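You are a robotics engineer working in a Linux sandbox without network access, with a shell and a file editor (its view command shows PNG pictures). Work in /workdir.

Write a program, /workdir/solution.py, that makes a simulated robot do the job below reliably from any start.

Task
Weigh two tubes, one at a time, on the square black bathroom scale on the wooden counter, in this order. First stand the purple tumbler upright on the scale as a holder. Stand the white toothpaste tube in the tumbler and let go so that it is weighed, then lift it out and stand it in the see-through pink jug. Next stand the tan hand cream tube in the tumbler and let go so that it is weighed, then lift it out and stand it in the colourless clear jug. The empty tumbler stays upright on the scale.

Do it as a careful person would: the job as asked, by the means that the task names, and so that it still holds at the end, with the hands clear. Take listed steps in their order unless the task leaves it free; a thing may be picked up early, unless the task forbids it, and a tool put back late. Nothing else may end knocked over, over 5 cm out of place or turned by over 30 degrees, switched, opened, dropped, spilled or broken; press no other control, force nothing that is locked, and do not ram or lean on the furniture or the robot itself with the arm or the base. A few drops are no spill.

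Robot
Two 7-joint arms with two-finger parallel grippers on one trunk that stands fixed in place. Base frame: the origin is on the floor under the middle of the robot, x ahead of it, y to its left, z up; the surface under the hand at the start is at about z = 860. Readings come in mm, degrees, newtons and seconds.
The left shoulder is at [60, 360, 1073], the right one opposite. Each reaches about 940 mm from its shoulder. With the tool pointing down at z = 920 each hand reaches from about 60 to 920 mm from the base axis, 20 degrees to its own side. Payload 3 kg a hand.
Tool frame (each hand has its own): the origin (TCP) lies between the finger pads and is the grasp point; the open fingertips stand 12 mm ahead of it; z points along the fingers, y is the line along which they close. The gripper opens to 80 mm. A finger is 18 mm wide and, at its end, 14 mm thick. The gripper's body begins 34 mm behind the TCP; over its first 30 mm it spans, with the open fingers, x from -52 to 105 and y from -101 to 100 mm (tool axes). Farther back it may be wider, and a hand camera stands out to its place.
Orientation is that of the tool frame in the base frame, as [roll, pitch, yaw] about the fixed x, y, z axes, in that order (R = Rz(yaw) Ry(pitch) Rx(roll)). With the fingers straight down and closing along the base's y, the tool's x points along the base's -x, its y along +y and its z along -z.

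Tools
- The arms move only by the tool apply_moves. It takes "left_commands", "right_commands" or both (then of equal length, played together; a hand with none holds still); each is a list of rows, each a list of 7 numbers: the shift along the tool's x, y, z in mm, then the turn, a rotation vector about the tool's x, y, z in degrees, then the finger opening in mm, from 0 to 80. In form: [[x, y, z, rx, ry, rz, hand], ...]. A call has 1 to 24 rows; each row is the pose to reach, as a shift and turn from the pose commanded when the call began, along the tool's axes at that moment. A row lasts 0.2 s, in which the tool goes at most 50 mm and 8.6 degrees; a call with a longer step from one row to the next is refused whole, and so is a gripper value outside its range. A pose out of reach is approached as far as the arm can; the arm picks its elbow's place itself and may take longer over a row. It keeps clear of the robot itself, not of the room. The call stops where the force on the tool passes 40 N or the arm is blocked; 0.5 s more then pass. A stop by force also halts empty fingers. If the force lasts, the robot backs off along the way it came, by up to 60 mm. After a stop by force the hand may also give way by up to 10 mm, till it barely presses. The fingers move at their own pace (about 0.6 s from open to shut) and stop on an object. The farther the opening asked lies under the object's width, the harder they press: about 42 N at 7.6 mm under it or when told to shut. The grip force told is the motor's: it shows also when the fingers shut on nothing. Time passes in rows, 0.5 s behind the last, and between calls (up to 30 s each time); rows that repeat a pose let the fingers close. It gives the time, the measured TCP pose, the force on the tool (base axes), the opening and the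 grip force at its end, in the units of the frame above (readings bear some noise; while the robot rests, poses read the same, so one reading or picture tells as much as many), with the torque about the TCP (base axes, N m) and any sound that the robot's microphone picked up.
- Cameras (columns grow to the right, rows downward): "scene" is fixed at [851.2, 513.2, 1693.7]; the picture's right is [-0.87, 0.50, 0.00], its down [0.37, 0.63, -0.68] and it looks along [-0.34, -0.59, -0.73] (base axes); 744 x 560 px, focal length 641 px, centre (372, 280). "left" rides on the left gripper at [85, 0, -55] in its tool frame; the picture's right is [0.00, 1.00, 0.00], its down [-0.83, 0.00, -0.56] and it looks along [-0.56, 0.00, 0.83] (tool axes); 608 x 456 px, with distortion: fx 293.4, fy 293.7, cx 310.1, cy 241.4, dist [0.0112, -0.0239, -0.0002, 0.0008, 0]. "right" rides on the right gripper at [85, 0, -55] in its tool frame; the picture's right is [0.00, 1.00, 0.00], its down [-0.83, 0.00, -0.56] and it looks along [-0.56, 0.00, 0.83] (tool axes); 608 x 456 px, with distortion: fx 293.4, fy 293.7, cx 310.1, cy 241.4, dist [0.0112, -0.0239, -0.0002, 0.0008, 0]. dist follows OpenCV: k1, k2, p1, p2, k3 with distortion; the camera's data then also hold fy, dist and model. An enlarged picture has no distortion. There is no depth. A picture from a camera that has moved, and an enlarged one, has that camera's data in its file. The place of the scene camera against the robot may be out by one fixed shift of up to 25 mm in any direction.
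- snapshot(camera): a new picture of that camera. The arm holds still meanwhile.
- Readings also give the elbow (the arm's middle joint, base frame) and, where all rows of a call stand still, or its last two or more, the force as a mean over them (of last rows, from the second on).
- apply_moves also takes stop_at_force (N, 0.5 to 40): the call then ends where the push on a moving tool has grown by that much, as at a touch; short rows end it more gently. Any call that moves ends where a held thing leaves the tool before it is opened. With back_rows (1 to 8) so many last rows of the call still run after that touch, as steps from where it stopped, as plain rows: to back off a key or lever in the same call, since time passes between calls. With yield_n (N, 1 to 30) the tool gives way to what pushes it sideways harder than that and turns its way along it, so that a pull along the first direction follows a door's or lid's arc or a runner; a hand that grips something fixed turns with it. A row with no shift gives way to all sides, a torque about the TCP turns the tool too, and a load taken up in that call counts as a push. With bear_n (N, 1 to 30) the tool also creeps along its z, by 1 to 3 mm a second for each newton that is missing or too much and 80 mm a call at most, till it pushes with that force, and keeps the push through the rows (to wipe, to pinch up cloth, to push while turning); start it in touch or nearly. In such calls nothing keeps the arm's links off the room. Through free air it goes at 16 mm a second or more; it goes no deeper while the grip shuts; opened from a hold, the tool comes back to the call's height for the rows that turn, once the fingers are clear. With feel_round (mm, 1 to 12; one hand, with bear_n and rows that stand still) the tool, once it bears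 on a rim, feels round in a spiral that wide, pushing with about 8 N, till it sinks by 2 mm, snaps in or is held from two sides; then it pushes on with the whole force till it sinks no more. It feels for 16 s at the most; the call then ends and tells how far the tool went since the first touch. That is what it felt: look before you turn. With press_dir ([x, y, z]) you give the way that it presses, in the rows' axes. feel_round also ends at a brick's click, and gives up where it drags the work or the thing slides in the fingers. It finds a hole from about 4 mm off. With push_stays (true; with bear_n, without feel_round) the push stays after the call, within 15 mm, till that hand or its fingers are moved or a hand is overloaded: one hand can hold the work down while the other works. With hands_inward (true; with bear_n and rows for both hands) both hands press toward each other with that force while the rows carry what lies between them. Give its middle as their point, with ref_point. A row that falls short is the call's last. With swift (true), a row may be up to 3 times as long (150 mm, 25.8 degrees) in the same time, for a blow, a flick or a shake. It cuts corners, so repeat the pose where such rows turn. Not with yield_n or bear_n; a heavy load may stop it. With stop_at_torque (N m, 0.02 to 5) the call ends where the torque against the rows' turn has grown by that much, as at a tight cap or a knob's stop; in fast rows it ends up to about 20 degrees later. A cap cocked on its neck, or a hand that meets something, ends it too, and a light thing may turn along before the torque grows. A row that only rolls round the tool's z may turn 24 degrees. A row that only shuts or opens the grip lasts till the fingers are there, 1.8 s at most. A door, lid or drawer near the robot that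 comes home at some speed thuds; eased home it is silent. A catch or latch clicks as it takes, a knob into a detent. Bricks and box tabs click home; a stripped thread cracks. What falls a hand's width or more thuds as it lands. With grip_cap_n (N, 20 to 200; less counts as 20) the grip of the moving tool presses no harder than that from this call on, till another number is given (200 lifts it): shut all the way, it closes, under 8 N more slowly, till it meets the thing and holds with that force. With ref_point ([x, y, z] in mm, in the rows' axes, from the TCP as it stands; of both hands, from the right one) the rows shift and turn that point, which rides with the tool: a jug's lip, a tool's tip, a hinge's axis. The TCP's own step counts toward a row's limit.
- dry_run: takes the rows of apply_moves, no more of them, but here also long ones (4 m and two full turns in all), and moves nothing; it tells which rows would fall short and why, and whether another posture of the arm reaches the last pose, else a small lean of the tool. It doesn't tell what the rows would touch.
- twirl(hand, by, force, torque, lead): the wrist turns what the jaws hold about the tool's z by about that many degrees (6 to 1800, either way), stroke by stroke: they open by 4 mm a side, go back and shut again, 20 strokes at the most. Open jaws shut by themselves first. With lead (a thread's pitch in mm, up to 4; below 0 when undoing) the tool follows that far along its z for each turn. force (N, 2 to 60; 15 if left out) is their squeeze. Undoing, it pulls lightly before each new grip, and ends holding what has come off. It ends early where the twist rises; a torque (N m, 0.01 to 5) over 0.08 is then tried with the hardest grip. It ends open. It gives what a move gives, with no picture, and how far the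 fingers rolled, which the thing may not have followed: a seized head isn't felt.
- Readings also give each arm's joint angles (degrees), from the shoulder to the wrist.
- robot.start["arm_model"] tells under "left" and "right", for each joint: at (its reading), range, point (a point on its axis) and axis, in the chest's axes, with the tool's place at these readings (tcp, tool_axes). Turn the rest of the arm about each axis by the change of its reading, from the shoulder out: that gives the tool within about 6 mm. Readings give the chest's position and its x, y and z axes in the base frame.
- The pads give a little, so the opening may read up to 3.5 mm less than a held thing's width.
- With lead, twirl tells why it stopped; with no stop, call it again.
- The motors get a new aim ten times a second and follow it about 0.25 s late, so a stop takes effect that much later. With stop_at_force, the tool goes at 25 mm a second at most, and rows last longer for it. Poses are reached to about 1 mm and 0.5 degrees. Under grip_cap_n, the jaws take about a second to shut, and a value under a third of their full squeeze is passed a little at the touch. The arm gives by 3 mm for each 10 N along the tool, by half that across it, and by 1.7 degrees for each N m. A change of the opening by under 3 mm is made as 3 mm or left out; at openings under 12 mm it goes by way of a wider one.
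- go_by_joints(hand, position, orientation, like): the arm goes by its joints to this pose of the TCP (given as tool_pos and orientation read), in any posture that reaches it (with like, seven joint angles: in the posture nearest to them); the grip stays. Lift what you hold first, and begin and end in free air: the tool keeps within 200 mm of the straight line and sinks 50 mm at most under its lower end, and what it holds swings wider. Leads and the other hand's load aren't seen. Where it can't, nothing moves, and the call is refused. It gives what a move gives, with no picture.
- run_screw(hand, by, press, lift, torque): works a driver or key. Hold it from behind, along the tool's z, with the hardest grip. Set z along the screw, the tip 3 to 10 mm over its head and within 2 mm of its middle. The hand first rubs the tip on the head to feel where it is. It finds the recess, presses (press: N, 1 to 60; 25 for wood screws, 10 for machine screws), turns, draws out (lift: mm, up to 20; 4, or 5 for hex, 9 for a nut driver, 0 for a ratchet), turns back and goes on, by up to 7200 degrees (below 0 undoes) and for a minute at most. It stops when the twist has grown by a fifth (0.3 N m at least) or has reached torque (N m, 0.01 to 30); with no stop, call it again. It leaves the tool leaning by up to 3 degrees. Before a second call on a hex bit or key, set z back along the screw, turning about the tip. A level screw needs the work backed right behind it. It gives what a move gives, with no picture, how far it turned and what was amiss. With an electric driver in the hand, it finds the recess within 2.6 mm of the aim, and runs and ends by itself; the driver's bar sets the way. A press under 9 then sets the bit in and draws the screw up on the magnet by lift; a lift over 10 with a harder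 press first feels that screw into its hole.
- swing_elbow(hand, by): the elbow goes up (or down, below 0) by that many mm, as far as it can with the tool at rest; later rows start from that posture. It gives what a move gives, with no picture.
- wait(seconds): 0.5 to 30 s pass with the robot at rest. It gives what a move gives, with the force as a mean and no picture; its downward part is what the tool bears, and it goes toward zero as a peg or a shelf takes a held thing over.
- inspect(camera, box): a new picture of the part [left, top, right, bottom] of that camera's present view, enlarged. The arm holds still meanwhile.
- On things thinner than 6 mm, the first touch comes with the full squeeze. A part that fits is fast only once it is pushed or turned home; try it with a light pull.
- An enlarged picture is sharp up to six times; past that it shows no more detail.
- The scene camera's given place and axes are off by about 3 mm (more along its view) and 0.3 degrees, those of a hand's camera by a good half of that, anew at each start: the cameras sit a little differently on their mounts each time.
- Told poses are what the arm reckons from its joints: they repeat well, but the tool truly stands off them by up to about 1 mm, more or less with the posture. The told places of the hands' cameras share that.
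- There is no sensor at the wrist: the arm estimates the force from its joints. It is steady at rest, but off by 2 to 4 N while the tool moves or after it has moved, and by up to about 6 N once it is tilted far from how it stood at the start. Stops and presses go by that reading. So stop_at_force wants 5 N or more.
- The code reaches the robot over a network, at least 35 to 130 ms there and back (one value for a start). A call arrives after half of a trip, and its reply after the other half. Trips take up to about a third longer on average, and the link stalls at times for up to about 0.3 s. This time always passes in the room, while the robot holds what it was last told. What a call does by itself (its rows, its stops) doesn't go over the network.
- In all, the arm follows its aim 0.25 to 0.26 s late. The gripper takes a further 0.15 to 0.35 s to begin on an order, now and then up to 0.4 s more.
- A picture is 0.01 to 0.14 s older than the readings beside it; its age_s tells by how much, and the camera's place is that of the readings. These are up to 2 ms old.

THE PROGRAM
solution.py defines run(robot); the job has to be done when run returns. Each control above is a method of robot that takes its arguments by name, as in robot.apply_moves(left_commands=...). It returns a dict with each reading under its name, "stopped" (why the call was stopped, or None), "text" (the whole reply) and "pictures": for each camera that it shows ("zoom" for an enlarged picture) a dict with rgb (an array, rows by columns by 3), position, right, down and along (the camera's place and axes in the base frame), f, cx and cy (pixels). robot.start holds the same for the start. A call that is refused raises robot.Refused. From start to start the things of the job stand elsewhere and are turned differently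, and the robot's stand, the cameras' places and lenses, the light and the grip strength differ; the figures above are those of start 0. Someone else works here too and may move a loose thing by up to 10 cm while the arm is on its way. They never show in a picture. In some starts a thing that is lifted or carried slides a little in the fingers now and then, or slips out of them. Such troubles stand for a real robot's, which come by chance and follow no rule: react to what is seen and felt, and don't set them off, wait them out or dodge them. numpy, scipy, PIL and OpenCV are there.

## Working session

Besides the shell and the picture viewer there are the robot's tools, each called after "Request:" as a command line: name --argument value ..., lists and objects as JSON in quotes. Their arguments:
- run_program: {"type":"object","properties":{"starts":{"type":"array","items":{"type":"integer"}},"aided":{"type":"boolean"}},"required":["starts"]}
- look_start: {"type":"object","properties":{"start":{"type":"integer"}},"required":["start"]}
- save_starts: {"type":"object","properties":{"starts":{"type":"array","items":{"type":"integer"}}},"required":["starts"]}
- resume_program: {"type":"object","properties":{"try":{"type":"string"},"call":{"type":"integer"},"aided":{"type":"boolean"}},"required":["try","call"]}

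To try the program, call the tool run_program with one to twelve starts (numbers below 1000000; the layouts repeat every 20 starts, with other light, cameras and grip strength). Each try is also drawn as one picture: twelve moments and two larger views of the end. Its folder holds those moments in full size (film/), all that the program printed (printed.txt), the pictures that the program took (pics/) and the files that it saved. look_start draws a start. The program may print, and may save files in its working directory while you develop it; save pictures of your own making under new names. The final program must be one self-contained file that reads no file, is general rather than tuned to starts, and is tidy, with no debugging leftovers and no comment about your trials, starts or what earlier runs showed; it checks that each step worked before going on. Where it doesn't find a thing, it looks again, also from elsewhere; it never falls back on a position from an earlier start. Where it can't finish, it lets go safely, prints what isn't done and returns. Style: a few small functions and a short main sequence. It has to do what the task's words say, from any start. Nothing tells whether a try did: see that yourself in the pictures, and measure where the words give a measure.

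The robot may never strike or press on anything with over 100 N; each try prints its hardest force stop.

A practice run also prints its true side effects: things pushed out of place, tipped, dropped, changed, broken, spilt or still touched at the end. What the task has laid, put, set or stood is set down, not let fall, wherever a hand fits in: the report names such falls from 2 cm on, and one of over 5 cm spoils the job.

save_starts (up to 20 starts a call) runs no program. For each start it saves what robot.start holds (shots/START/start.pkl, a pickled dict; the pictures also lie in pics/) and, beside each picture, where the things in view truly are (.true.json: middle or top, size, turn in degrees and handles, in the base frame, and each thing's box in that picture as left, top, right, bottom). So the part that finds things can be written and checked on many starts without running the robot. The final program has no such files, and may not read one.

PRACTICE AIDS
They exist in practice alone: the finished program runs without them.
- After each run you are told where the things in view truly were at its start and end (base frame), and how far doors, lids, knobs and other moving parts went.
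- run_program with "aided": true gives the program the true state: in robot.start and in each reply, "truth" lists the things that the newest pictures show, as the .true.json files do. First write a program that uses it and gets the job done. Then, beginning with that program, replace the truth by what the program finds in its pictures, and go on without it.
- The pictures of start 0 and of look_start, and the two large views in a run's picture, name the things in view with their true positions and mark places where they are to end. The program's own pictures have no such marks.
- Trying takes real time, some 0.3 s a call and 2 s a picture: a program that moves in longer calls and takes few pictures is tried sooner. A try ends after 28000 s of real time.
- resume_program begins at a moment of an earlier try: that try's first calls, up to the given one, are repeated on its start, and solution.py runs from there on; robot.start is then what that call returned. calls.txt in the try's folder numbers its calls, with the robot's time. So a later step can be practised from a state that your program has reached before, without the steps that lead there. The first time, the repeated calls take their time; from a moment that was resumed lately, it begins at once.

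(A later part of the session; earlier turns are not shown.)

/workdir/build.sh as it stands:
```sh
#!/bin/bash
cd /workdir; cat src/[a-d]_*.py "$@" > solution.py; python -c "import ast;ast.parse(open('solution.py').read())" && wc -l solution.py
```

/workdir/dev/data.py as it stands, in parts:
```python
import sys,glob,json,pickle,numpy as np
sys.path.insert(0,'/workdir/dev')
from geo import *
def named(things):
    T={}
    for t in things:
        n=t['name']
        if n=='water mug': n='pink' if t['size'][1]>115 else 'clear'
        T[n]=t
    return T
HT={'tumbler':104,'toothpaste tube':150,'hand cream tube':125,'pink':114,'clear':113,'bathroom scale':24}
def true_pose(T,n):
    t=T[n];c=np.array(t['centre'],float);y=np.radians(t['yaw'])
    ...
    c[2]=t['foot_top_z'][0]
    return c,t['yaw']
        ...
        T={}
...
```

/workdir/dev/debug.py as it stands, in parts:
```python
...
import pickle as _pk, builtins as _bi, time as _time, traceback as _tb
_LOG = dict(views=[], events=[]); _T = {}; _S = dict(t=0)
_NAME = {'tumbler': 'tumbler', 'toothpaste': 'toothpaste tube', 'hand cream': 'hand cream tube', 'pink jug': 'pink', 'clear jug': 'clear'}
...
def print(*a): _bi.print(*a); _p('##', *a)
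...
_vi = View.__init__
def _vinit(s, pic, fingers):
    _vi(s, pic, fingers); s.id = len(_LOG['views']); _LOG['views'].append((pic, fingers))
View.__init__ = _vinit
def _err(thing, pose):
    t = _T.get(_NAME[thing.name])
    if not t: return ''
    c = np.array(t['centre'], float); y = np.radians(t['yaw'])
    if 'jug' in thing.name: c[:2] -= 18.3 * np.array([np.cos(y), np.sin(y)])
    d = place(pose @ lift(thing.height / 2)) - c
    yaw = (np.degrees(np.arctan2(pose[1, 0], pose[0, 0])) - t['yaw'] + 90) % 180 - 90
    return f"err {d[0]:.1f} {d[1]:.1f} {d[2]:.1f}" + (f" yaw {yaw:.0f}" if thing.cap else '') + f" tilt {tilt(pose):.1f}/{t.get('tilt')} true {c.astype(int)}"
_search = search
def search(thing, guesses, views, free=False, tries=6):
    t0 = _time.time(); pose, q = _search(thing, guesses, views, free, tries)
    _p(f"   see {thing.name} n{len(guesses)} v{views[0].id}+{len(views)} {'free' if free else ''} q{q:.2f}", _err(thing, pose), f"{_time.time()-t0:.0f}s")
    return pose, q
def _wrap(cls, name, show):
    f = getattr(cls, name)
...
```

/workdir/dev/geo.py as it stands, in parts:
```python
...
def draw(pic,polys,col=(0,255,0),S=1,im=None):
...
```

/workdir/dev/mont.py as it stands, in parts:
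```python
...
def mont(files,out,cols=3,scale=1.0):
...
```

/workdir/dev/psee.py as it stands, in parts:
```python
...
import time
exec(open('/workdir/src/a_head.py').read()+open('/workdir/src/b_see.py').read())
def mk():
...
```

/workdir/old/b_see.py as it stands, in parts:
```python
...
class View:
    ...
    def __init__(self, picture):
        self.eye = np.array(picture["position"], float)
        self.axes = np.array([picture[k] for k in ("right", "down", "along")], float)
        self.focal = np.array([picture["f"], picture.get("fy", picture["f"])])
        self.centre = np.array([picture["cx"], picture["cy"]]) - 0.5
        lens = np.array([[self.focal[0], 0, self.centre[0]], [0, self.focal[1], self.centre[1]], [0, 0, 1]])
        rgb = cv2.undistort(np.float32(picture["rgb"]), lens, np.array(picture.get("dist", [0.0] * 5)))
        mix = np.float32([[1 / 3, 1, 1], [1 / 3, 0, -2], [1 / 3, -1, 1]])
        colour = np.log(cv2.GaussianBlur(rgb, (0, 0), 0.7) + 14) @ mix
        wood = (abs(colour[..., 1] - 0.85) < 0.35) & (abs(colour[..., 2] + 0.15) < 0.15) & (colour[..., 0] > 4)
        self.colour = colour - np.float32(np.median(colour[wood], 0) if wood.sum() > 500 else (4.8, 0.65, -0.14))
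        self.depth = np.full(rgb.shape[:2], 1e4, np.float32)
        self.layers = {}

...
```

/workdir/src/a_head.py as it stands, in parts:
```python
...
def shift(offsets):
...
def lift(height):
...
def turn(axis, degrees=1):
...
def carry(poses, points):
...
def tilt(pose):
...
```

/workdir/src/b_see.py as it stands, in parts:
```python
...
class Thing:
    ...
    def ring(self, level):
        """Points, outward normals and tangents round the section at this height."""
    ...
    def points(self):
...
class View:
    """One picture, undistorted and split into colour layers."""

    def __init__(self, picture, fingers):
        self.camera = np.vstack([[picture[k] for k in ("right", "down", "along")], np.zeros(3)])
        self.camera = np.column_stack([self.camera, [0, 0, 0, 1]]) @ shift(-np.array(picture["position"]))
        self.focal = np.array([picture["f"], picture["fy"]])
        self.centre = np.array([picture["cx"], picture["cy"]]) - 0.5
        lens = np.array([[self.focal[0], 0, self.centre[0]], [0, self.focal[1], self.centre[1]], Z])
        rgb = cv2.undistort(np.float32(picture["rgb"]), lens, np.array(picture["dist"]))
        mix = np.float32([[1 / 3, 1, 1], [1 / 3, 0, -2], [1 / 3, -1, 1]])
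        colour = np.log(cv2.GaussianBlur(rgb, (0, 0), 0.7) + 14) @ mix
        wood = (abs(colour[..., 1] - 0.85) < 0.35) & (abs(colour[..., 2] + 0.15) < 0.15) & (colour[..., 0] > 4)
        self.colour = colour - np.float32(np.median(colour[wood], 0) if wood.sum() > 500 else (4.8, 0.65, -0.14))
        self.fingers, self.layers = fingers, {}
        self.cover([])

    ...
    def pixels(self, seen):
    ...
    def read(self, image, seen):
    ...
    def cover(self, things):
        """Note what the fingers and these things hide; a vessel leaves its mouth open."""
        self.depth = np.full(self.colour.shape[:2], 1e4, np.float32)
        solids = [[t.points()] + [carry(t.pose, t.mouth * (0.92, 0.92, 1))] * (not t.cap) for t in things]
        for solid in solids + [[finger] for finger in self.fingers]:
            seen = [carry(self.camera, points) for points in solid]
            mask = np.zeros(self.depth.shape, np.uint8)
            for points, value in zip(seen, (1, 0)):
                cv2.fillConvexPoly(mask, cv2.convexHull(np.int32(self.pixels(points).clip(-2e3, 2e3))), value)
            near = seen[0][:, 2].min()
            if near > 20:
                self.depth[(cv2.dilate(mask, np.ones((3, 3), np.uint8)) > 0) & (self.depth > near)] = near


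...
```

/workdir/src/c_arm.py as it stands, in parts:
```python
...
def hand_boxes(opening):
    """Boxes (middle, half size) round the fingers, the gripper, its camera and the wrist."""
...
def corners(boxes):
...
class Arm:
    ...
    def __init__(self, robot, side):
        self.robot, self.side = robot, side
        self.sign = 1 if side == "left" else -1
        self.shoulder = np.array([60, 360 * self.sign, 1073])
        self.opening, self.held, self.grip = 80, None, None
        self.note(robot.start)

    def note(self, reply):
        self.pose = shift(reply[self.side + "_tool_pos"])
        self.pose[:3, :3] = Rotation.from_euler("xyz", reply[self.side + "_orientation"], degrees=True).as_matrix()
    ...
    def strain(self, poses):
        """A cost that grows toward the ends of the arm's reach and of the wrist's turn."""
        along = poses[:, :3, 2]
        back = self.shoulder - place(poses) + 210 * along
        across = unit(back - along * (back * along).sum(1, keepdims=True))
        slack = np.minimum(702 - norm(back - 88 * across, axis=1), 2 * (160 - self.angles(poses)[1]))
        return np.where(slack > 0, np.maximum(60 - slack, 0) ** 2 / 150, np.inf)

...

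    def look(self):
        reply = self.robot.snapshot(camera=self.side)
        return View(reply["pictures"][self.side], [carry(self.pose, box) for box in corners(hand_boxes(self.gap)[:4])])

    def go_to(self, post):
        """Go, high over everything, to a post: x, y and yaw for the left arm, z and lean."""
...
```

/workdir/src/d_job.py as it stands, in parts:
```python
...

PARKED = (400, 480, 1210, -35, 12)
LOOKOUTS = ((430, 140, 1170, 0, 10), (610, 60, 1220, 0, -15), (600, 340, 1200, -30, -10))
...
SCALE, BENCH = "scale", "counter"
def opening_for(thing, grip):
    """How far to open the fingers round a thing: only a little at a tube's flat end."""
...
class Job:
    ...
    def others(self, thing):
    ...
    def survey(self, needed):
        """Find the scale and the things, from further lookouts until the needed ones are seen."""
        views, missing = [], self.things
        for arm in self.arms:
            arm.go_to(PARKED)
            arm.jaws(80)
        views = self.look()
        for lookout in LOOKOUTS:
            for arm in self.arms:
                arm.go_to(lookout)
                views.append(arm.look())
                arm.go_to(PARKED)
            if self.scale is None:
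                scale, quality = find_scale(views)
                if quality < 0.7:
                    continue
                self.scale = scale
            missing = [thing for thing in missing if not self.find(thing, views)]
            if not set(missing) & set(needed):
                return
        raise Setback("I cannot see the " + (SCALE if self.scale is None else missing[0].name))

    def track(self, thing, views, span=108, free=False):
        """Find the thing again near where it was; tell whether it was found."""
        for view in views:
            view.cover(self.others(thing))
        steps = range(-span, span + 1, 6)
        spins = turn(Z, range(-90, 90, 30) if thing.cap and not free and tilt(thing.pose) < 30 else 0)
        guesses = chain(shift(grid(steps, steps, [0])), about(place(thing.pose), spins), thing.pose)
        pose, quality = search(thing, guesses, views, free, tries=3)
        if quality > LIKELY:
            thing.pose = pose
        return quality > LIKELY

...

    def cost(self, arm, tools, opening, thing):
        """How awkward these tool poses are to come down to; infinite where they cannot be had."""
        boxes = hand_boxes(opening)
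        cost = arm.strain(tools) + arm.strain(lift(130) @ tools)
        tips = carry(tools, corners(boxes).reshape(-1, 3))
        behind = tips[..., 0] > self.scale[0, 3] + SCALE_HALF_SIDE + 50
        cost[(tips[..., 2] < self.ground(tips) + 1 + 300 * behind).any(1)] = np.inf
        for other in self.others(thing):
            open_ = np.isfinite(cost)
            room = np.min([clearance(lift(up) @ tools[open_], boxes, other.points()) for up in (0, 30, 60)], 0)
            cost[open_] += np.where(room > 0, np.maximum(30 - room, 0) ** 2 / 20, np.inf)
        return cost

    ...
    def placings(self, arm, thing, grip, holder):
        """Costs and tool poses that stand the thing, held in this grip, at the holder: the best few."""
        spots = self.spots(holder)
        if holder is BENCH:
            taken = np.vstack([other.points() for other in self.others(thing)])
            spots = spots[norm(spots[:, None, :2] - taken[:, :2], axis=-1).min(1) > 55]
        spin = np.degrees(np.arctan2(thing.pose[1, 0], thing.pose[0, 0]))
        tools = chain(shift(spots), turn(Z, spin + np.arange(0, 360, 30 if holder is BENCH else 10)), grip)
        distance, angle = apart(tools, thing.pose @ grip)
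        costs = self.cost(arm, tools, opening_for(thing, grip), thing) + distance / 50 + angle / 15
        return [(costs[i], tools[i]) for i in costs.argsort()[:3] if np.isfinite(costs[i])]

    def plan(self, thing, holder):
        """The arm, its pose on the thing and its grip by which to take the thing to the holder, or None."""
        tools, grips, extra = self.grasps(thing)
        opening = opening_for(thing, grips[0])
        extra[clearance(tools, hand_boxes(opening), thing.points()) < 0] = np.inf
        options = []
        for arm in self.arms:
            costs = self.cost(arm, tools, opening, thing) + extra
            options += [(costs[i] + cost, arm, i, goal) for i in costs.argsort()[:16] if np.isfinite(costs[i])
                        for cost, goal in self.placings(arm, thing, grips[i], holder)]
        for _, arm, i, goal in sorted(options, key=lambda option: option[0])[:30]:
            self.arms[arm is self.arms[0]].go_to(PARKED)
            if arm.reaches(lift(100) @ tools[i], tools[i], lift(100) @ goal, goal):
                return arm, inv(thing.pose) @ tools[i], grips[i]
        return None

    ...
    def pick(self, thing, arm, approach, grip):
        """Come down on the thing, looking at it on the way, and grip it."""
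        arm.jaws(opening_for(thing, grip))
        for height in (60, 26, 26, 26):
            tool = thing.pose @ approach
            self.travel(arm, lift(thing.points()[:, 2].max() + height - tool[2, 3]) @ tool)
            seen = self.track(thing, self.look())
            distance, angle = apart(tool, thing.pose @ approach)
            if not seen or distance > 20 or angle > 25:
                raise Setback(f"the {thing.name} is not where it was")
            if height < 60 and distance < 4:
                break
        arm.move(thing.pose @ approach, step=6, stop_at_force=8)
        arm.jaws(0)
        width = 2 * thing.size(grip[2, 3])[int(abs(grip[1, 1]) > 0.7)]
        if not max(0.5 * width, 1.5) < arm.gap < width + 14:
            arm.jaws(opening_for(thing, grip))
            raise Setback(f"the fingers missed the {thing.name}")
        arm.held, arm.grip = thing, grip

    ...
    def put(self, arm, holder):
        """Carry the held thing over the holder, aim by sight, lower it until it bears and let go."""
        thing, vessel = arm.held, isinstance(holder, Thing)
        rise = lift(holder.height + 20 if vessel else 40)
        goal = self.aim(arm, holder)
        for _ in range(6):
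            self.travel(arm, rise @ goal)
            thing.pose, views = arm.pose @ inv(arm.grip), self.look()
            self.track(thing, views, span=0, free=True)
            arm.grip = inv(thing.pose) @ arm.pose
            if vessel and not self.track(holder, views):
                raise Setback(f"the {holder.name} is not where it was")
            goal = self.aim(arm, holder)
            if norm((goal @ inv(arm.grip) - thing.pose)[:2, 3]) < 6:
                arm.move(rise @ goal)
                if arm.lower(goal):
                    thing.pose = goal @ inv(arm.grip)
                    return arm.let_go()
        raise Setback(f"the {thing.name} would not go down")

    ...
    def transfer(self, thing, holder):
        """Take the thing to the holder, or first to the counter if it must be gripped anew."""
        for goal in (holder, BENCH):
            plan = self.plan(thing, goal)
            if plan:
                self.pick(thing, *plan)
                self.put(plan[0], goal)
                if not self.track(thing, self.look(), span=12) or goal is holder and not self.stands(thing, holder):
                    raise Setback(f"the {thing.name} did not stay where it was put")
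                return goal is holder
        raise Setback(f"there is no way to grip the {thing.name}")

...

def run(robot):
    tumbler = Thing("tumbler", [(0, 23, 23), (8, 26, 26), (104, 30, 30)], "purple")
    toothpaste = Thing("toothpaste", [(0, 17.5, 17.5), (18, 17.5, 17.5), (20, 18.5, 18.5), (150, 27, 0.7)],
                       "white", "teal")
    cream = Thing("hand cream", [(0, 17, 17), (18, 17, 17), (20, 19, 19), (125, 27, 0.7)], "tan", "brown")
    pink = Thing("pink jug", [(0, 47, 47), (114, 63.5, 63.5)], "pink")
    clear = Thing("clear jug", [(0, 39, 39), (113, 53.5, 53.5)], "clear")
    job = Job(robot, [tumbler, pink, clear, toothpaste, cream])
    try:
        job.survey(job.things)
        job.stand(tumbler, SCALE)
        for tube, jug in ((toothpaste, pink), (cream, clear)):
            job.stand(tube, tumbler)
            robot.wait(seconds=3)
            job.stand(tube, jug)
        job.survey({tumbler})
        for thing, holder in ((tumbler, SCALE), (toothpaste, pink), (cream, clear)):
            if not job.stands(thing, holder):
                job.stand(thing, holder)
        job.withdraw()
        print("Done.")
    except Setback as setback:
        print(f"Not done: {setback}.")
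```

```bash
cd /workdir && cut -c1-130 runs/007_start0/out.txt | head -120
```

```text
  22.8    see tumbler n6496 v0+4  q0.42 err -2.0 0.7 0.0 tilt 0.0/0 true [ 481 -139  912] 1s
  22.8    see pink jug n6496 v0+4  q0.32 err 0.9 2.0 0.0 tilt 0.0/0 true [700 -90 917] 1s
  22.8    see clear jug n6496 v0+4  q0.26 err 3.5 -1.0 -0.5 tilt 0.0/0 true [696 183 917] 1s
  22.8    see toothpaste n39858 v0+4  q0.38 err -1.6 -0.5 0.0 yaw -1 tilt 0.0/0 true [541  99 935] 7s
  22.8    see hand cream n39858 v0+4  q0.34 err -1.6 0.7 0.5 yaw 1 tilt 0.0/0 true [512 193 922] 6s
  22.8 plan tumbler -> scale ('right', array([ 479., -138.,  953.]), array([ 0., -0.,  0.]))
  49.2    see tumbler n1369 v4+2  q0.44 err -0.6 2.3 0.0 tilt 0.0/0 true [ 481 -139  912] 0s
  51.0    see tumbler n1369 v6+2  q0.42 err -0.6 2.2 0.0 tilt 0.0/0 true [ 481 -139  912] 0s
  55.7 picked tumbler gap 61.4 err -0.5 1.3 0.6 tilt 0.0/1 true [ 481 -138  912]
  55.7 aim tumbler -> scale [ 535. -271.  977.] [ 0. -0.  0.] gap 61.4
  59.0    see tumbler n1 v8+2 free q0.57 err -3.1 1.7 5.0 tilt 1.5/1 true [ 535 -272  975] 0s
  59.0 aim tumbler -> scale [ 537. -274.  972.] [ 0. -1.  1.] gap 61.4
  64.6    stop stopped in row 9 (right hand): the force on the tool changed by as muc [536.7, -273.7, 977.5]
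  64.6 lower True 5.2 gap 61.4 [884.0, 989.0]
  67.7    see tumbler n25 v10+2  q0.50 err -2.1 1.7 0.0 tilt 0.0/0 true [ 538 -273  936] 0s
  67.7 plan toothpaste -> tumbler ('right', array([539.,  98., 996.]), array([108.,  -0.,   0.]))
  75.5    see toothpaste n8214 v12+2  q0.35 err -4.5 1.8 0.0 yaw -7 tilt 0.0/0 true [541  99 935] 1s
  77.9    see toothpaste n8214 v14+2  q0.42 err -3.5 3.6 0.0 yaw -6 tilt 0.0/0 true [541  99 935] 1s
  82.6 picked toothpaste gap 7.8 err -2.3 4.9 -0.1 yaw -0 tilt 0.1/1 true [539  98 935]
  82.6 aim toothpaste -> tumbler [ 536. -271. 1024.] [103.  -0.   0.] gap 7.8
  89.9    see toothpaste n1 v16+2 free q0.52 err -1.5 1.0 3.4 yaw 6 tilt 1.1/2 true [ 538 -276 1087] 0s
  89.9    see tumbler n1369 v16+2  q0.50 err -1.0 -0.9 0.0 tilt 0.0/0 true [ 538 -273  936] 0s
  89.9 aim toothpaste -> tumbler [ 537. -270. 1020.] [103.   0.   1.] gap 7.8
  99.4    stop stopped in row 10 (right hand): the force on the tool changed by as mu [538.0, -269.5, 1024.0]
  99.4 lower True 4.1 gap 7.8 [888.0, 1039.0]
 102.3    see toothpaste n150 v18+2  q0.24 err -3.3 0.6 0.0 yaw -5 tilt 0.0/0 true [ 539 -276  963] 0s
 106.5 plan toothpaste -> pink jug ('right', array([ 536., -275., 1024.]), array([97.,  8., -0.]))
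 109.2    see toothpaste n8214 v20+2  q0.21 err -2.2 9.2 0.0 yaw 0 tilt 0.0/0 true [ 539 -276  963] 1s
 111.7    see toothpaste n8214 v22+2  q0.17 err -4.6 10.3 0.0 yaw -6 tilt 0.0/0 true [ 539 -276  963] 1s
 116.4 picked toothpaste gap 7.1 err -2.5 11.7 0.7 yaw 1 tilt 0.1/2 true [ 537 -277  963]
 116.4 aim toothpaste -> pink jug [ 701.  -88. 1000.] [136.   8.   0.] gap 7.1
 121.2    see toothpaste n1 v24+2 free q0.23 err -5.4 4.5 -7.5 yaw -2 tilt 3.8/2 true [ 710  -96 1073] 0s
 121.2    see pink jug n1369 v24+2  q0.28 err -1.8 -1.4 0.0 tilt 0.0/0 true [700 -90 917] 0s
 121.2 aim toothpaste -> pink jug [ 699.  -90. 1008.] [136.   5.   2.] gap 7.1
 123.0    see toothpaste n1 v26+2 free q0.18 err -3.8 1.6 -12.3 yaw -7 tilt 4.7/2 true [ 704  -97 1080] 0s
 123.0    see pink jug n1369 v26+2  q0.30 err 1.5 0.0 0.0 tilt 0.0/0 true [700 -90 917] 0s
 123.0 aim toothpaste -> pink jug [ 693.  -82. 1013.] [156.  10.   3.] gap 7.1
 135.1 lower True -10.2 gap 7.1 [865.0, 1018.0]
 138.2    see toothpaste n150 v28+2  q0.09 err -0.8 -0.9 0.0 yaw 0 tilt 0.0/0 true [706 -91 939] 0s
 138.2 ## Looking again: the toothpaste did not stay where it was put.
 161.6    see tumbler n6496 v30+4  q0.48 err -0.2 2.7 0.0 tilt 0.0/0 true [ 538 -273  936] 1s
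 161.6    see pink jug n6496 v30+4  q0.30 err -1.1 2.0 0.0 tilt 0.0/0 true [700 -90 917] 1s
 161.6    see clear jug n6496 v30+4  q0.27 err 1.6 0.9 -0.5 tilt 0.0/0 true [696 183 917] 1s
 161.6    see toothpaste n39858 v30+4  q0.32 err 5.3 6.2 0.0 yaw 7 tilt 0.0/0 true [706 -91 939] 6s
 161.6    see hand cream n39858 v30+4  q0.32 err -1.7 0.2 0.5 yaw 1 tilt 0.0/0 true [512 193 922] 6s
 161.6 plan toothpaste -> pink jug ('right', array([ 711.,  -85., 1000.]), array([162.,  24.,   0.]))
 188.7    see toothpaste n8214 v34+2  q0.12 err -1.7 -1.8 0.0 yaw -4 tilt 0.0/0 true [706 -91 939] 1s
 188.7 ## Looking again: the toothpaste is not where it was.
 213.8    see tumbler n6496 v36+4  q0.47 err -0.5 2.4 0.0 tilt 0.0/0 true [ 538 -273  936] 1s
 213.8    see pink jug n6496 v36+4  q0.32 err -0.5 1.2 0.0 tilt 0.0/0 true [700 -90 917] 1s
 213.8    see clear jug n6496 v36+4  q0.27 err 2.7 0.9 -0.5 tilt 0.0/0 true [696 183 917] 1s
 213.8    see toothpaste n39858 v36+4  q0.31 err 5.6 5.4 0.0 yaw 7 tilt 0.0/0 true [706 -91 939] 6s
 213.8    see hand cream n39858 v36+4  q0.33 err -1.5 0.3 0.5 yaw 1 tilt 0.0/0 true [512 193 922] 6s
 213.8 plan toothpaste -> pink jug ('right', array([ 712.,  -86., 1000.]), array([162.,  24.,   0.]))
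 241.7    see toothpaste n8214 v40+2  q0.13 err -0.9 2.0 0.0 yaw 6 tilt 0.0/0 true [706 -91 939] 1s
 241.7 ## Looking again: the toothpaste is not where it was.
 266.1    see tumbler n6496 v42+4  q0.48 err -0.6 2.0 0.0 tilt 0.0/0 true [ 538 -273  936] 1s
 266.1    see pink jug n6496 v42+4  q0.31 err -0.6 2.3 0.0 tilt 0.0/0 true [700 -90 917] 1s
 266.1    see clear jug n6496 v42+4  q0.26 err 1.5 1.6 -0.5 tilt 0.0/0 true [696 183 917] 1s
 266.1    see toothpaste n39858 v42+4  q0.30 err 3.2 3.6 0.0 yaw -1 tilt 0.0/0 true [706 -91 939] 6s
 266.1    see hand cream n39858 v42+4  q0.33 err -1.6 0.9 0.5 yaw 1 tilt 0.0/0 true [512 193 922] 6s
 266.1 plan toothpaste -> pink jug ('right', array([ 709.,  -87., 1000.]), array([154.,  24.,   0.]))
 292.9    see toothpaste n8214 v46+2  q0.07 err -4.0 -2.1 0.0 yaw -8 tilt 0.0/0 true [706 -91 939] 1s
 292.9 ## Looking again: the toothpaste is not where it was.
 315.5    see tumbler n6496 v48+4  q0.47 err -0.6 2.5 0.0 tilt 0.0/0 true [ 538 -273  936] 1s
 315.5    see pink jug n6496 v48+4  q0.29 err -0.6 2.0 0.0 tilt 0.0/0 true [700 -90 917] 1s
 315.5    see clear jug n6496 v48+4  q0.26 err 2.0 0.9 -0.5 tilt 0.0/0 true [696 183 917] 1s
 315.5    see toothpaste n39858 v48+4  q0.30 err 4.5 6.9 0.0 yaw 10 tilt 0.0/0 true [706 -91 939] 6s
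 315.5    see hand cream n39858 v48+4  q0.31 err -1.7 -0.1 0.5 yaw 2 tilt 0.0/0 true [512 193 922] 6s
 315.5 plan toothpaste -> pink jug ('right', array([ 710.,  -84., 1000.]), array([-15., -16.,   0.]))
 337.1    see toothpaste n8214 v52+2  q0.42 err 3.6 1.4 0.0 yaw -3 tilt 0.0/0 true [706 -91 939] 1s
 339.9    see toothpaste n8214 v54+2  q0.43 err 3.8 1.8 0.0 yaw -7 tilt 0.0/0 true [706 -91 939] 1s
 344.7 picked toothpaste gap 8.1 err 2.3 -0.7 -0.6 yaw -2 tilt 0.3/1 true [708 -88 939]
 344.7 aim toothpaste -> pink jug [ 699.  -88. 1000.] [-32. -16.  -0.] gap 8.1
 347.5    see toothpaste n1 v56+2 free q0.50 err 1.2 1.7 -2.7 yaw -5 tilt 4.2/1 true [ 697  -88 1075] 0s
 347.5    see pink jug n1369 v56+2  q0.31 err 4.9 -0.6 0.0 tilt 0.0/0 true [700 -90 917] 0s
 347.5 aim toothpaste -> pink jug [ 708.  -96. 1001.] [-42. -12.   1.] gap 8.1
 358.5    stop stopped in row 14 (right hand): the force on the tool changed by as mu [707.6, -96.4, 999.9]
 358.5 lower True -0.8 gap 8.4 [863.0, 1017.0]
 361.4    see toothpaste n150 v58+2  q0.40 err 0.5 -0.7 0.0 yaw 6 tilt 0.0/0 true [700 -89 939] 0s
 361.4 plan hand cream -> tumbler ('right', array([510., 193., 979.]), array([-15.,  -0.,  -0.]))
 367.3    see hand cream n8214 v60+2  q0.30 err -0.3 -0.4 0.5 yaw 4 tilt 0.0/0 true [512 193 922] 1s
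 369.7    see hand cream n8214 v62+2  q0.31 err 1.1 -0.2 0.5 yaw 3 tilt 0.0/0 true [512 193 922] 1s
 374.2 picked hand cream gap 6.5 err 1.0 0.1 -0.6 yaw -2 tilt 0.2/0 true [512 193 923]
 374.2 aim hand cream -> tumbler [ 537. -271. 1007.] [-14.  -0.   0.] gap 6.5
 382.3    see hand cream n1 v64+2 free q0.46 err -3.5 2.8 6.0 yaw -10 tilt 7.2/0 true [ 536 -270 1074] 0s
 382.3    see tumbler n1369 v64+2  q0.52 err -1.8 2.2 0.0 tilt 0.0/0 true [ 538 -273  936] 0s
 382.3 ## Looking again: there is no room to set the hand cream down.
 382.3 aim hand cream -> counter [535. -95. 972.] [-14.   7.   1.] gap 6.5
 387.5    see hand cream n1 v66+2 free q0.42 err -2.1 2.3 4.0 yaw -3 tilt 4.1/7 true [527 -93 956] 0s
 387.5 aim hand cream -> counter [530. -95. 974.] [-13.   3.   2.] gap 6.5
 393.5    stop stopped in row 9 (right hand): the force on the tool changed by as muc [530.5, -94.3, 979.2]
 393.5 lower True 5.0 gap 6.5 [859.0, 988.0]
 415.4    see tumbler n6496 v68+4  q0.48 err -0.2 2.6 0.0 tilt 0.0/0 true [ 538 -273  936] 1s
 415.4    see pink jug n6496 v68+4  q0.32 err -1.3 1.3 0.0 tilt 0.0/0 true [700 -90 917] 1s
 415.4    see clear jug n6496 v68+4  q0.27 err 1.6 0.9 -0.5 tilt 0.0/0 true [696 183 917] 1s
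 415.4    see toothpaste n39858 v68+4  q0.29 err 4.9 6.0 0.0 yaw 11 tilt 0.0/0 true [699 -89 939] 6s
 415.4    see hand cream n39858 v68+4  q0.33 err -1.0 -1.3 0.5 yaw 7 tilt 0.0/0 true [524 -90 922] 6s
 415.4 plan hand cream -> tumbler ('right', array([523., -91., 979.]), array([-5.,  0., -0.]))
 437.6    see hand cream n8214 v72+2  q0.40 err 1.0 0.8 0.5 yaw -0 tilt 0.0/0 true [524 -90 922] 1s
 440.1    see hand cream n8214 v74+2  q0.41 err 0.9 -0.7 0.5 yaw 6 tilt 0.0/0 true [524 -90 922] 1s
 444.6 picked hand cream gap 6.2 err 1.3 -0.4 0.3 yaw -1 tilt 0.1/0 true [524 -90 923]
 444.6 aim hand cream -> tumbler [ 538. -270. 1007.] [-6. -0.  0.] gap 6.2
 449.4    see hand cream n1 v76+2 free q0.51 err -1.8 1.3 6.1 yaw 10 tilt 3.8/0 true [ 536 -270 1073] 0s
 449.4    see tumbler n1369 v76+2  q0.52 err -1.9 2.1 0.0 tilt 0.0/0 true [ 538 -273  936] 0s
 449.4 aim hand cream -> tumbler [ 543. -274. 1001.] [-6.  4.  0.] gap 6.2
 458.4    stop stopped in row 7 (right hand): the force on the tool changed by as muc [542.8, -273.1, 1008.4]
 458.4 lower True 7.0 gap 6.2 [887.0, 1016.0]
 461.5    see hand cream n150 v78+2  q0.06 err -3.5 -0.3 -0.5 yaw 6 tilt 0.0/1 true [ 534 -272  951] 0s
 461.5 ## Looking again: the hand cream did not stay where it was put.
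 479.7    see tumbler n6496 v80+4  q0.47 err -0.5 3.0 0.0 tilt 0.0/0 true [ 537 -273  936] 1s
 479.7    see pink jug n6496 v80+4  q0.31 err -0.8 1.0 0.0 tilt 0.0/0 true [700 -90 917] 1s
 479.7    see clear jug n6496 v80+4  q0.27 err 2.6 0.9 -0.5 tilt 0.0/0 true [696 183 917] 1s
 479.7    see toothpaste n39858 v80+4  q0.26 err 4.7 6.1 0.0 yaw 11 tilt 0.0/0 true [699 -89 939] 6s
 479.7    see hand cream n39858 v80+4  q0.11 err -87.1 -239.1 -28.5 yaw -7 tilt 0.0/1 true [ 534 -272  951] 7s
 479.7    see hand cream n2592 v80+4 free q0.20 err 0.0 -1.3 6.1 yaw -3 tilt 3.7/1 true [ 534 -272  951] 2s
 479.7    see hand cream n155904 v80+4 free q0.19 err 292.7 -65.5 -76.8 yaw -61 tilt 90.0/1 true [ 534 -272  951] 22s
 479.7 plan hand cream -> tumbler ('right', array([ 536., -270., 1013.]), array([-7.,  1., -4.]))
 516.1    see hand cream n8214 v84+2  q0.13 err -3.0 1.2 6.1 yaw -5 tilt 3.7/1 true [ 534 -272  951] 1s
 516.1 ## Looking again: the hand cream is not where it was.
```

```bash
cd /workdir && cat > dev/rep.py <<'EOF'
from data import *
import time
_src=''.join(open(f).read() for f in sorted(glob.glob('/workdir/src/[a-d]_*.py')))
exec(_src)
NAME = {'tumbler': 'tumbler', 'toothpaste': 'toothpaste tube', 'hand cream': 'hand cream tube', 'pink jug': 'pink', 'clear jug': 'clear'}
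def load(run): return pickle.load(open(f'/workdir/runs/{run}/log.pkl','rb'))
def things():
    import re,textwrap
    body=_src[_src.index('def run(robot):'):]
    body=body[body.index('\n')+1:body.index('    job = ')]
    d={};exec(textwrap.dedent(body),globals(),d)
    return {t.name:t for t in d.values() if isinstance(t,Thing)}
def truepose(T,th):
    t=T[NAME[th.name]];c=np.array(t['centre'],float);y=np.radians(t['yaw'])
    if 'jug' in th.name: c[:2]-=18.3*np.array([np.cos(y),np.sin(y)])
    return shift(c)@turn(Z,t['yaw'])@lift(-th.height/2)
def yawof(p): return np.degrees(np.arctan2(p[1,0],p[0,0]))
def overlay(pic,th,pose,col,im=None,S=1):
    return draw(pic,[carry(pose,np.vstack([r,r[:1]])) for r in (th.ring(z)[0] for z in (0,th.sections[1,0],th.height))],col,S,im)
EOF
cd dev && python -c "
from rep import *
L=load('007_start0')
mont([L['views'][i][0]['rgb'] for i in (15,23,25,29,65,79,78,85,57)],'../view/a.png',3,0.9)
"
```

```text
(no output)
```

View /workdir/view/a.png

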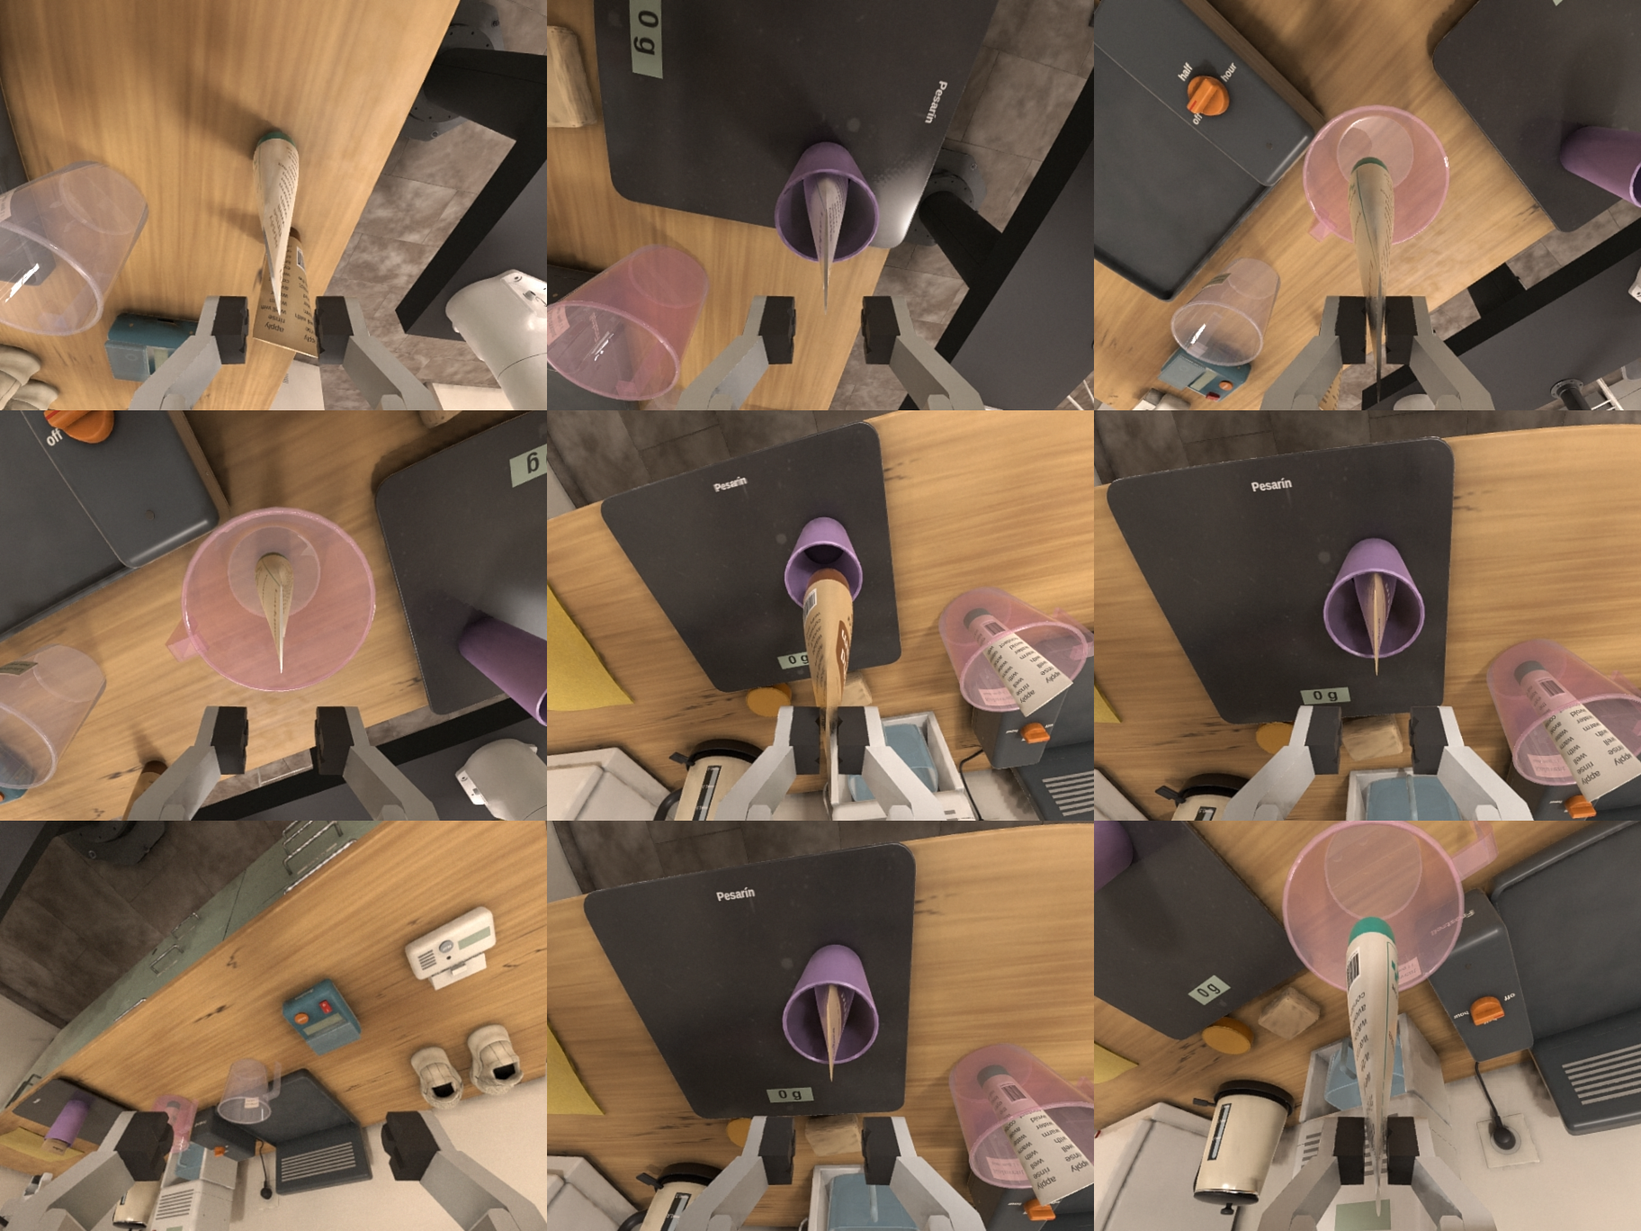

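```bash
cd /workdir/dev && python -c "
from rep import *
L=load('007_start0')
for i in list(range(0,30)):
    p=L['views'][i][0]
    rgb=np.float32(p['rgb']);mix = np.float32([[1 / 3, 1, 1], [1 / 3, 0, -2], [1 / 3, -1, 1]])
    colour = np.log(cv2.GaussianBlur(rgb, (0, 0), 0.7) + 14) @ mix
    wood = (abs(colour[..., 1] - 0.85) < 0.35) & (abs(colour[..., 2] + 0.15) < 0.15) & (colour[..., 0] > 4)
    if i%2 or i<6: print(i,wood.mean().round(2),np.median(colour[wood],0).round(3))
log=pickle.load(open('../runs/002_start0/log.pkl','rb'))
for tag,p,z,_ in log[:3]: print(z['rgb'].shape,{k:v for k,v in z.items() if k!='rgb'})
"; grep -n "inspect" -B3 -A3 exp2.py | head -30
```

```text
0 0.37 [ 4.855  0.696 -0.13 ]
1 0.25 [ 4.915  0.652 -0.119]
2 0.38 [ 4.701  0.695 -0.122]
3 0.28 [ 4.997  0.645 -0.117]
4 0.36 [ 4.88   0.696 -0.129]
5 0.3 [ 4.893  0.638 -0.115]
7 0.3 [ 5.025  0.636 -0.118]
9 0.26 [ 4.964  0.637 -0.114]
11 0.33 [ 4.899  0.642 -0.11 ]
13 0.43 [ 4.978  0.628 -0.098]
15 0.47 [ 4.978  0.634 -0.096]
17 0.17 [ 4.881  0.635 -0.103]
19 0.17 [ 4.939  0.629 -0.1  ]
21 0.17 [ 4.902  0.635 -0.101]
23 0.16 [ 4.87   0.634 -0.099]
25 0.24 [ 4.902  0.603 -0.086]
27 0.24 [ 4.89   0.596 -0.084]
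29 0.27 [ 4.867  0.587 -0.084]
(454, 608, 3) {'position': array([ 281. ,  150.2, 1123.1]), 'right': array([5.0e-04, 1.0e+00, 4.3e-03]), 'down': array([ 0.5869, -0.0037,  0.8096]), 'along': array([ 0.8096,  0.0021, -0.5869]), 'f': 809.6, 'cx': 436.6, 'cy': 226.7, 'age_s': 0.098}
(454, 608, 3) {'position': array([ 281.1,  150.2, 1123.3]), 'right': array([7.0e-04, 1.0e+00, 4.1e-03]), 'down': array([ 0.5873, -0.0036,  0.8094]), 'along': array([ 0.8094,  0.0018, -0.5873]), 'f': 772.2, 'cx': 198.0, 'cy': 297.6, 'age_s': 0.11}
(454, 608, 3) {'position': array([ 281.1,  150.2, 1123.3]), 'right': array([6.0e-04, 1.0e+00, 4.1e-03]), 'down': array([ 0.5874, -0.0036,  0.8093]), 'along': array([ 0.8093,  0.0019, -0.5874]), 'f': 1043.6, 'cx': 188.9, 'cy': 54.7, 'age_s': 0.089}
```

```bash
cd /workdir && python - <<'EOF'
def sub(p,a,b,n=1):
    s=open(p).read(); assert s.count(a)>=1,(p,a); open(p,'w').write(s.replace(a,b))
B,C,D='src/b_see.py','src/c_arm.py','src/d_job.py'
sub(B,'''    def __init__(self, picture, fingers):
        self.camera = np.vstack([[picture[k] for k in ("right", "down", "along")], np.zeros(3)])
        self.camera = np.column_stack([self.camera, [0, 0, 0, 1]]) @ shift(-np.array(picture["position"]))
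        self.focal = np.array([picture["f"], picture["fy"]])
''','''    def __init__(self, picture, hands=(), wood=None):
        self.camera = np.eye(4)
        self.camera[:3, :3] = [picture[k] for k in ("right", "down", "along")]
        self.camera = self.camera @ shift(-np.array(picture["position"]))
        self.focal = np.array([picture["f"], picture.get("fy", picture["f"])])
''')
sub(B,'np.array(picture["dist"])','np.array(picture.get("dist", [0.0] * 5))')
sub(B,'''        wood = (abs(colour[..., 1] - 0.85) < 0.35) & (abs(colour[..., 2] + 0.15) < 0.15) & (colour[..., 0] > 4)
        self.colour = colour - np.float32(np.median(colour[wood], 0) if wood.sum() > 500 else (4.8, 0.65, -0.14))
        self.fingers, self.layers = fingers, {}
''','''        if wood is None:
            wood = np.median(colour[(abs(colour - (5, 0.85, -0.15)) < (1, 0.35, 0.15)).all(-1)], 0)
        self.colour, self.wood, self.hands, self.layers = colour - wood, wood, hands, {}
''')
sub(B,"what the fingers and these","what the hands and these")
sub(B,"[[finger] for finger in self.fingers]","[[part] for part in self.hands]")
sub(C,'''        self.note(robot.start)
''','''        self.note(robot.start)
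        self.lens, self.wood = View(robot.start["pictures"][side], wood=0), None
        self.mount = self.lens.camera @ self.pose
''')
sub(C,'''    def look(self):
        reply = self.robot.snapshot(camera=self.side)
        return View(reply["pictures"][self.side], [carry(self.pose, box) for box in corners(hand_boxes(self.gap)[:4])])
''','''    def parts(self):
        return [carry(self.pose, box) for box in corners(hand_boxes(self.gap))]

    def look(self, hands, target=None):
        """A view from the hand's camera, enlarged round the target if that is far off and in sight."""
        if target is not None:
            seen = carry(self.mount @ inv(self.pose), target[None])[0]
            middle, size = self.lens.pixels(seen), np.array(self.lens.depth.shape[::-1])
            if seen[2] > 300 and np.all((middle > 0) & (middle < size)):
                half = size * 90 / seen[2]
                box = np.int32([*np.maximum(middle - half, 0), *np.minimum(middle + half, size)])
                reply = self.robot.inspect(camera=self.side, box=box.tolist())
                return View(reply["pictures"]["zoom"], hands, self.wood)
        view = View(self.robot.snapshot(camera=self.side)["pictures"][self.side], hands, self.wood)
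        self.wood = view.wood
        return view
''')
sub(D,'''    def look(self):
        return [arm.look() for arm in self.arms]
''','''    def look(self, thing=None):
        """A view from each hand, of the thing if one is given."""
        hands = [part for arm in self.arms for part in arm.parts()]
        return [arm.look(hands, thing and thing.points().mean(0)) for arm in self.arms]
''')
sub(D,'''        views = self.look()
        for lookout in LOOKOUTS:
            for arm in self.arms:
                arm.go_to(lookout)
                views.append(arm.look())
                arm.go_to(PARKED)
''','''        for lookout in LOOKOUTS:
            for arm in self.arms:
                for post in (lookout, PARKED):
                    arm.go_to(post)
                    views.append(arm.look(arm.parts()))
''')
sub(D,"seen = self.track(thing, self.look())","seen = self.track(thing, self.look(thing))")
sub(D,'''            thing.pose, views = arm.pose @ inv(arm.grip), self.look()
''','''            thing.pose = arm.pose @ inv(arm.grip)
            views = self.look(thing)
''')
sub(D,"self.track(holder, views)","self.track(holder, views, span=108)")
sub(D,"self.track(thing, self.look(), span=12)","self.track(thing, self.look(thing))")
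sub(D,"span=108, free","span=24, free")
sub(D,"PARKED = (400, 480, 1210, -35, 12)","PARKED = (430, 500, 1230, -70, 18)")
sub(D,"def cost(self, arm, tools, opening, thing):","def cost(self, arm, tools, opening, obstacles):")
sub(D,'''        for other in self.others(thing):
            open_''','''        for other in obstacles:
            open_''')
sub(D,"costs = self.cost(arm, tools, opening_for(thing, grip), thing) +","obstacles = [other for other in self.others(thing) if other is not holder]\n        costs = self.cost(arm, tools, opening_for(thing, grip), obstacles) +")
sub(D,"self.cost(arm, tools, opening, thing) + extra","self.cost(arm, tools, opening, self.others(thing)) + extra")
sub(D,"for goal in (holder, BENCH):","for goal in (BENCH,) if thing.cap and tilt(thing.pose) >= 55 else (holder, BENCH):")
sub(C,"np.maximum(60 - slack, 0) ** 2 / 150","np.maximum(80 - slack, 0) ** 2 / 200")
G='dev/debug.py'
sub(G,'''def _vinit(s, pic, fingers):
    _vi(s, pic, fingers); s.id = len(_LOG['views']); _LOG['views'].append((pic, fingers))''','''def _vinit(s, pic, hands=(), wood=None):
    _vi(s, pic, hands, wood); s.id = len(_LOG['views']); _LOG['views'].append((pic, hands, s.wood))''')
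sub(G,'''    return pose, q
''','''    t = _T.get(_NAME[thing.name])
    if _COLLECT and t and t.get('tilt', 0) < 4:
        c = np.array(t['centre'], float); y = np.radians(t['yaw'])
        if 'jug' in thing.name: c[:2] -= 18.3 * np.array([np.cos(y), np.sin(y)])
        ref = thing.pose if thing.pose is not None else pose
        y0 = np.degrees(np.arctan2(ref[1, 0], ref[0, 0]))
        return shift(c) @ turn(Z, y0 + ((t['yaw'] - y0 + 90) % 180 - 90) * bool(thing.cap)) @ lift(-thing.height / 2), 0.5
    return pose, q
''')
sub(G,"_S = dict(t=0)","_S = dict(t=0); _COLLECT = False")
EOF
echo "_COLLECT = True" > dev/collect.py; ./build.sh dev/debug.py dev/collect.py
```

```text
787 solution.py
```

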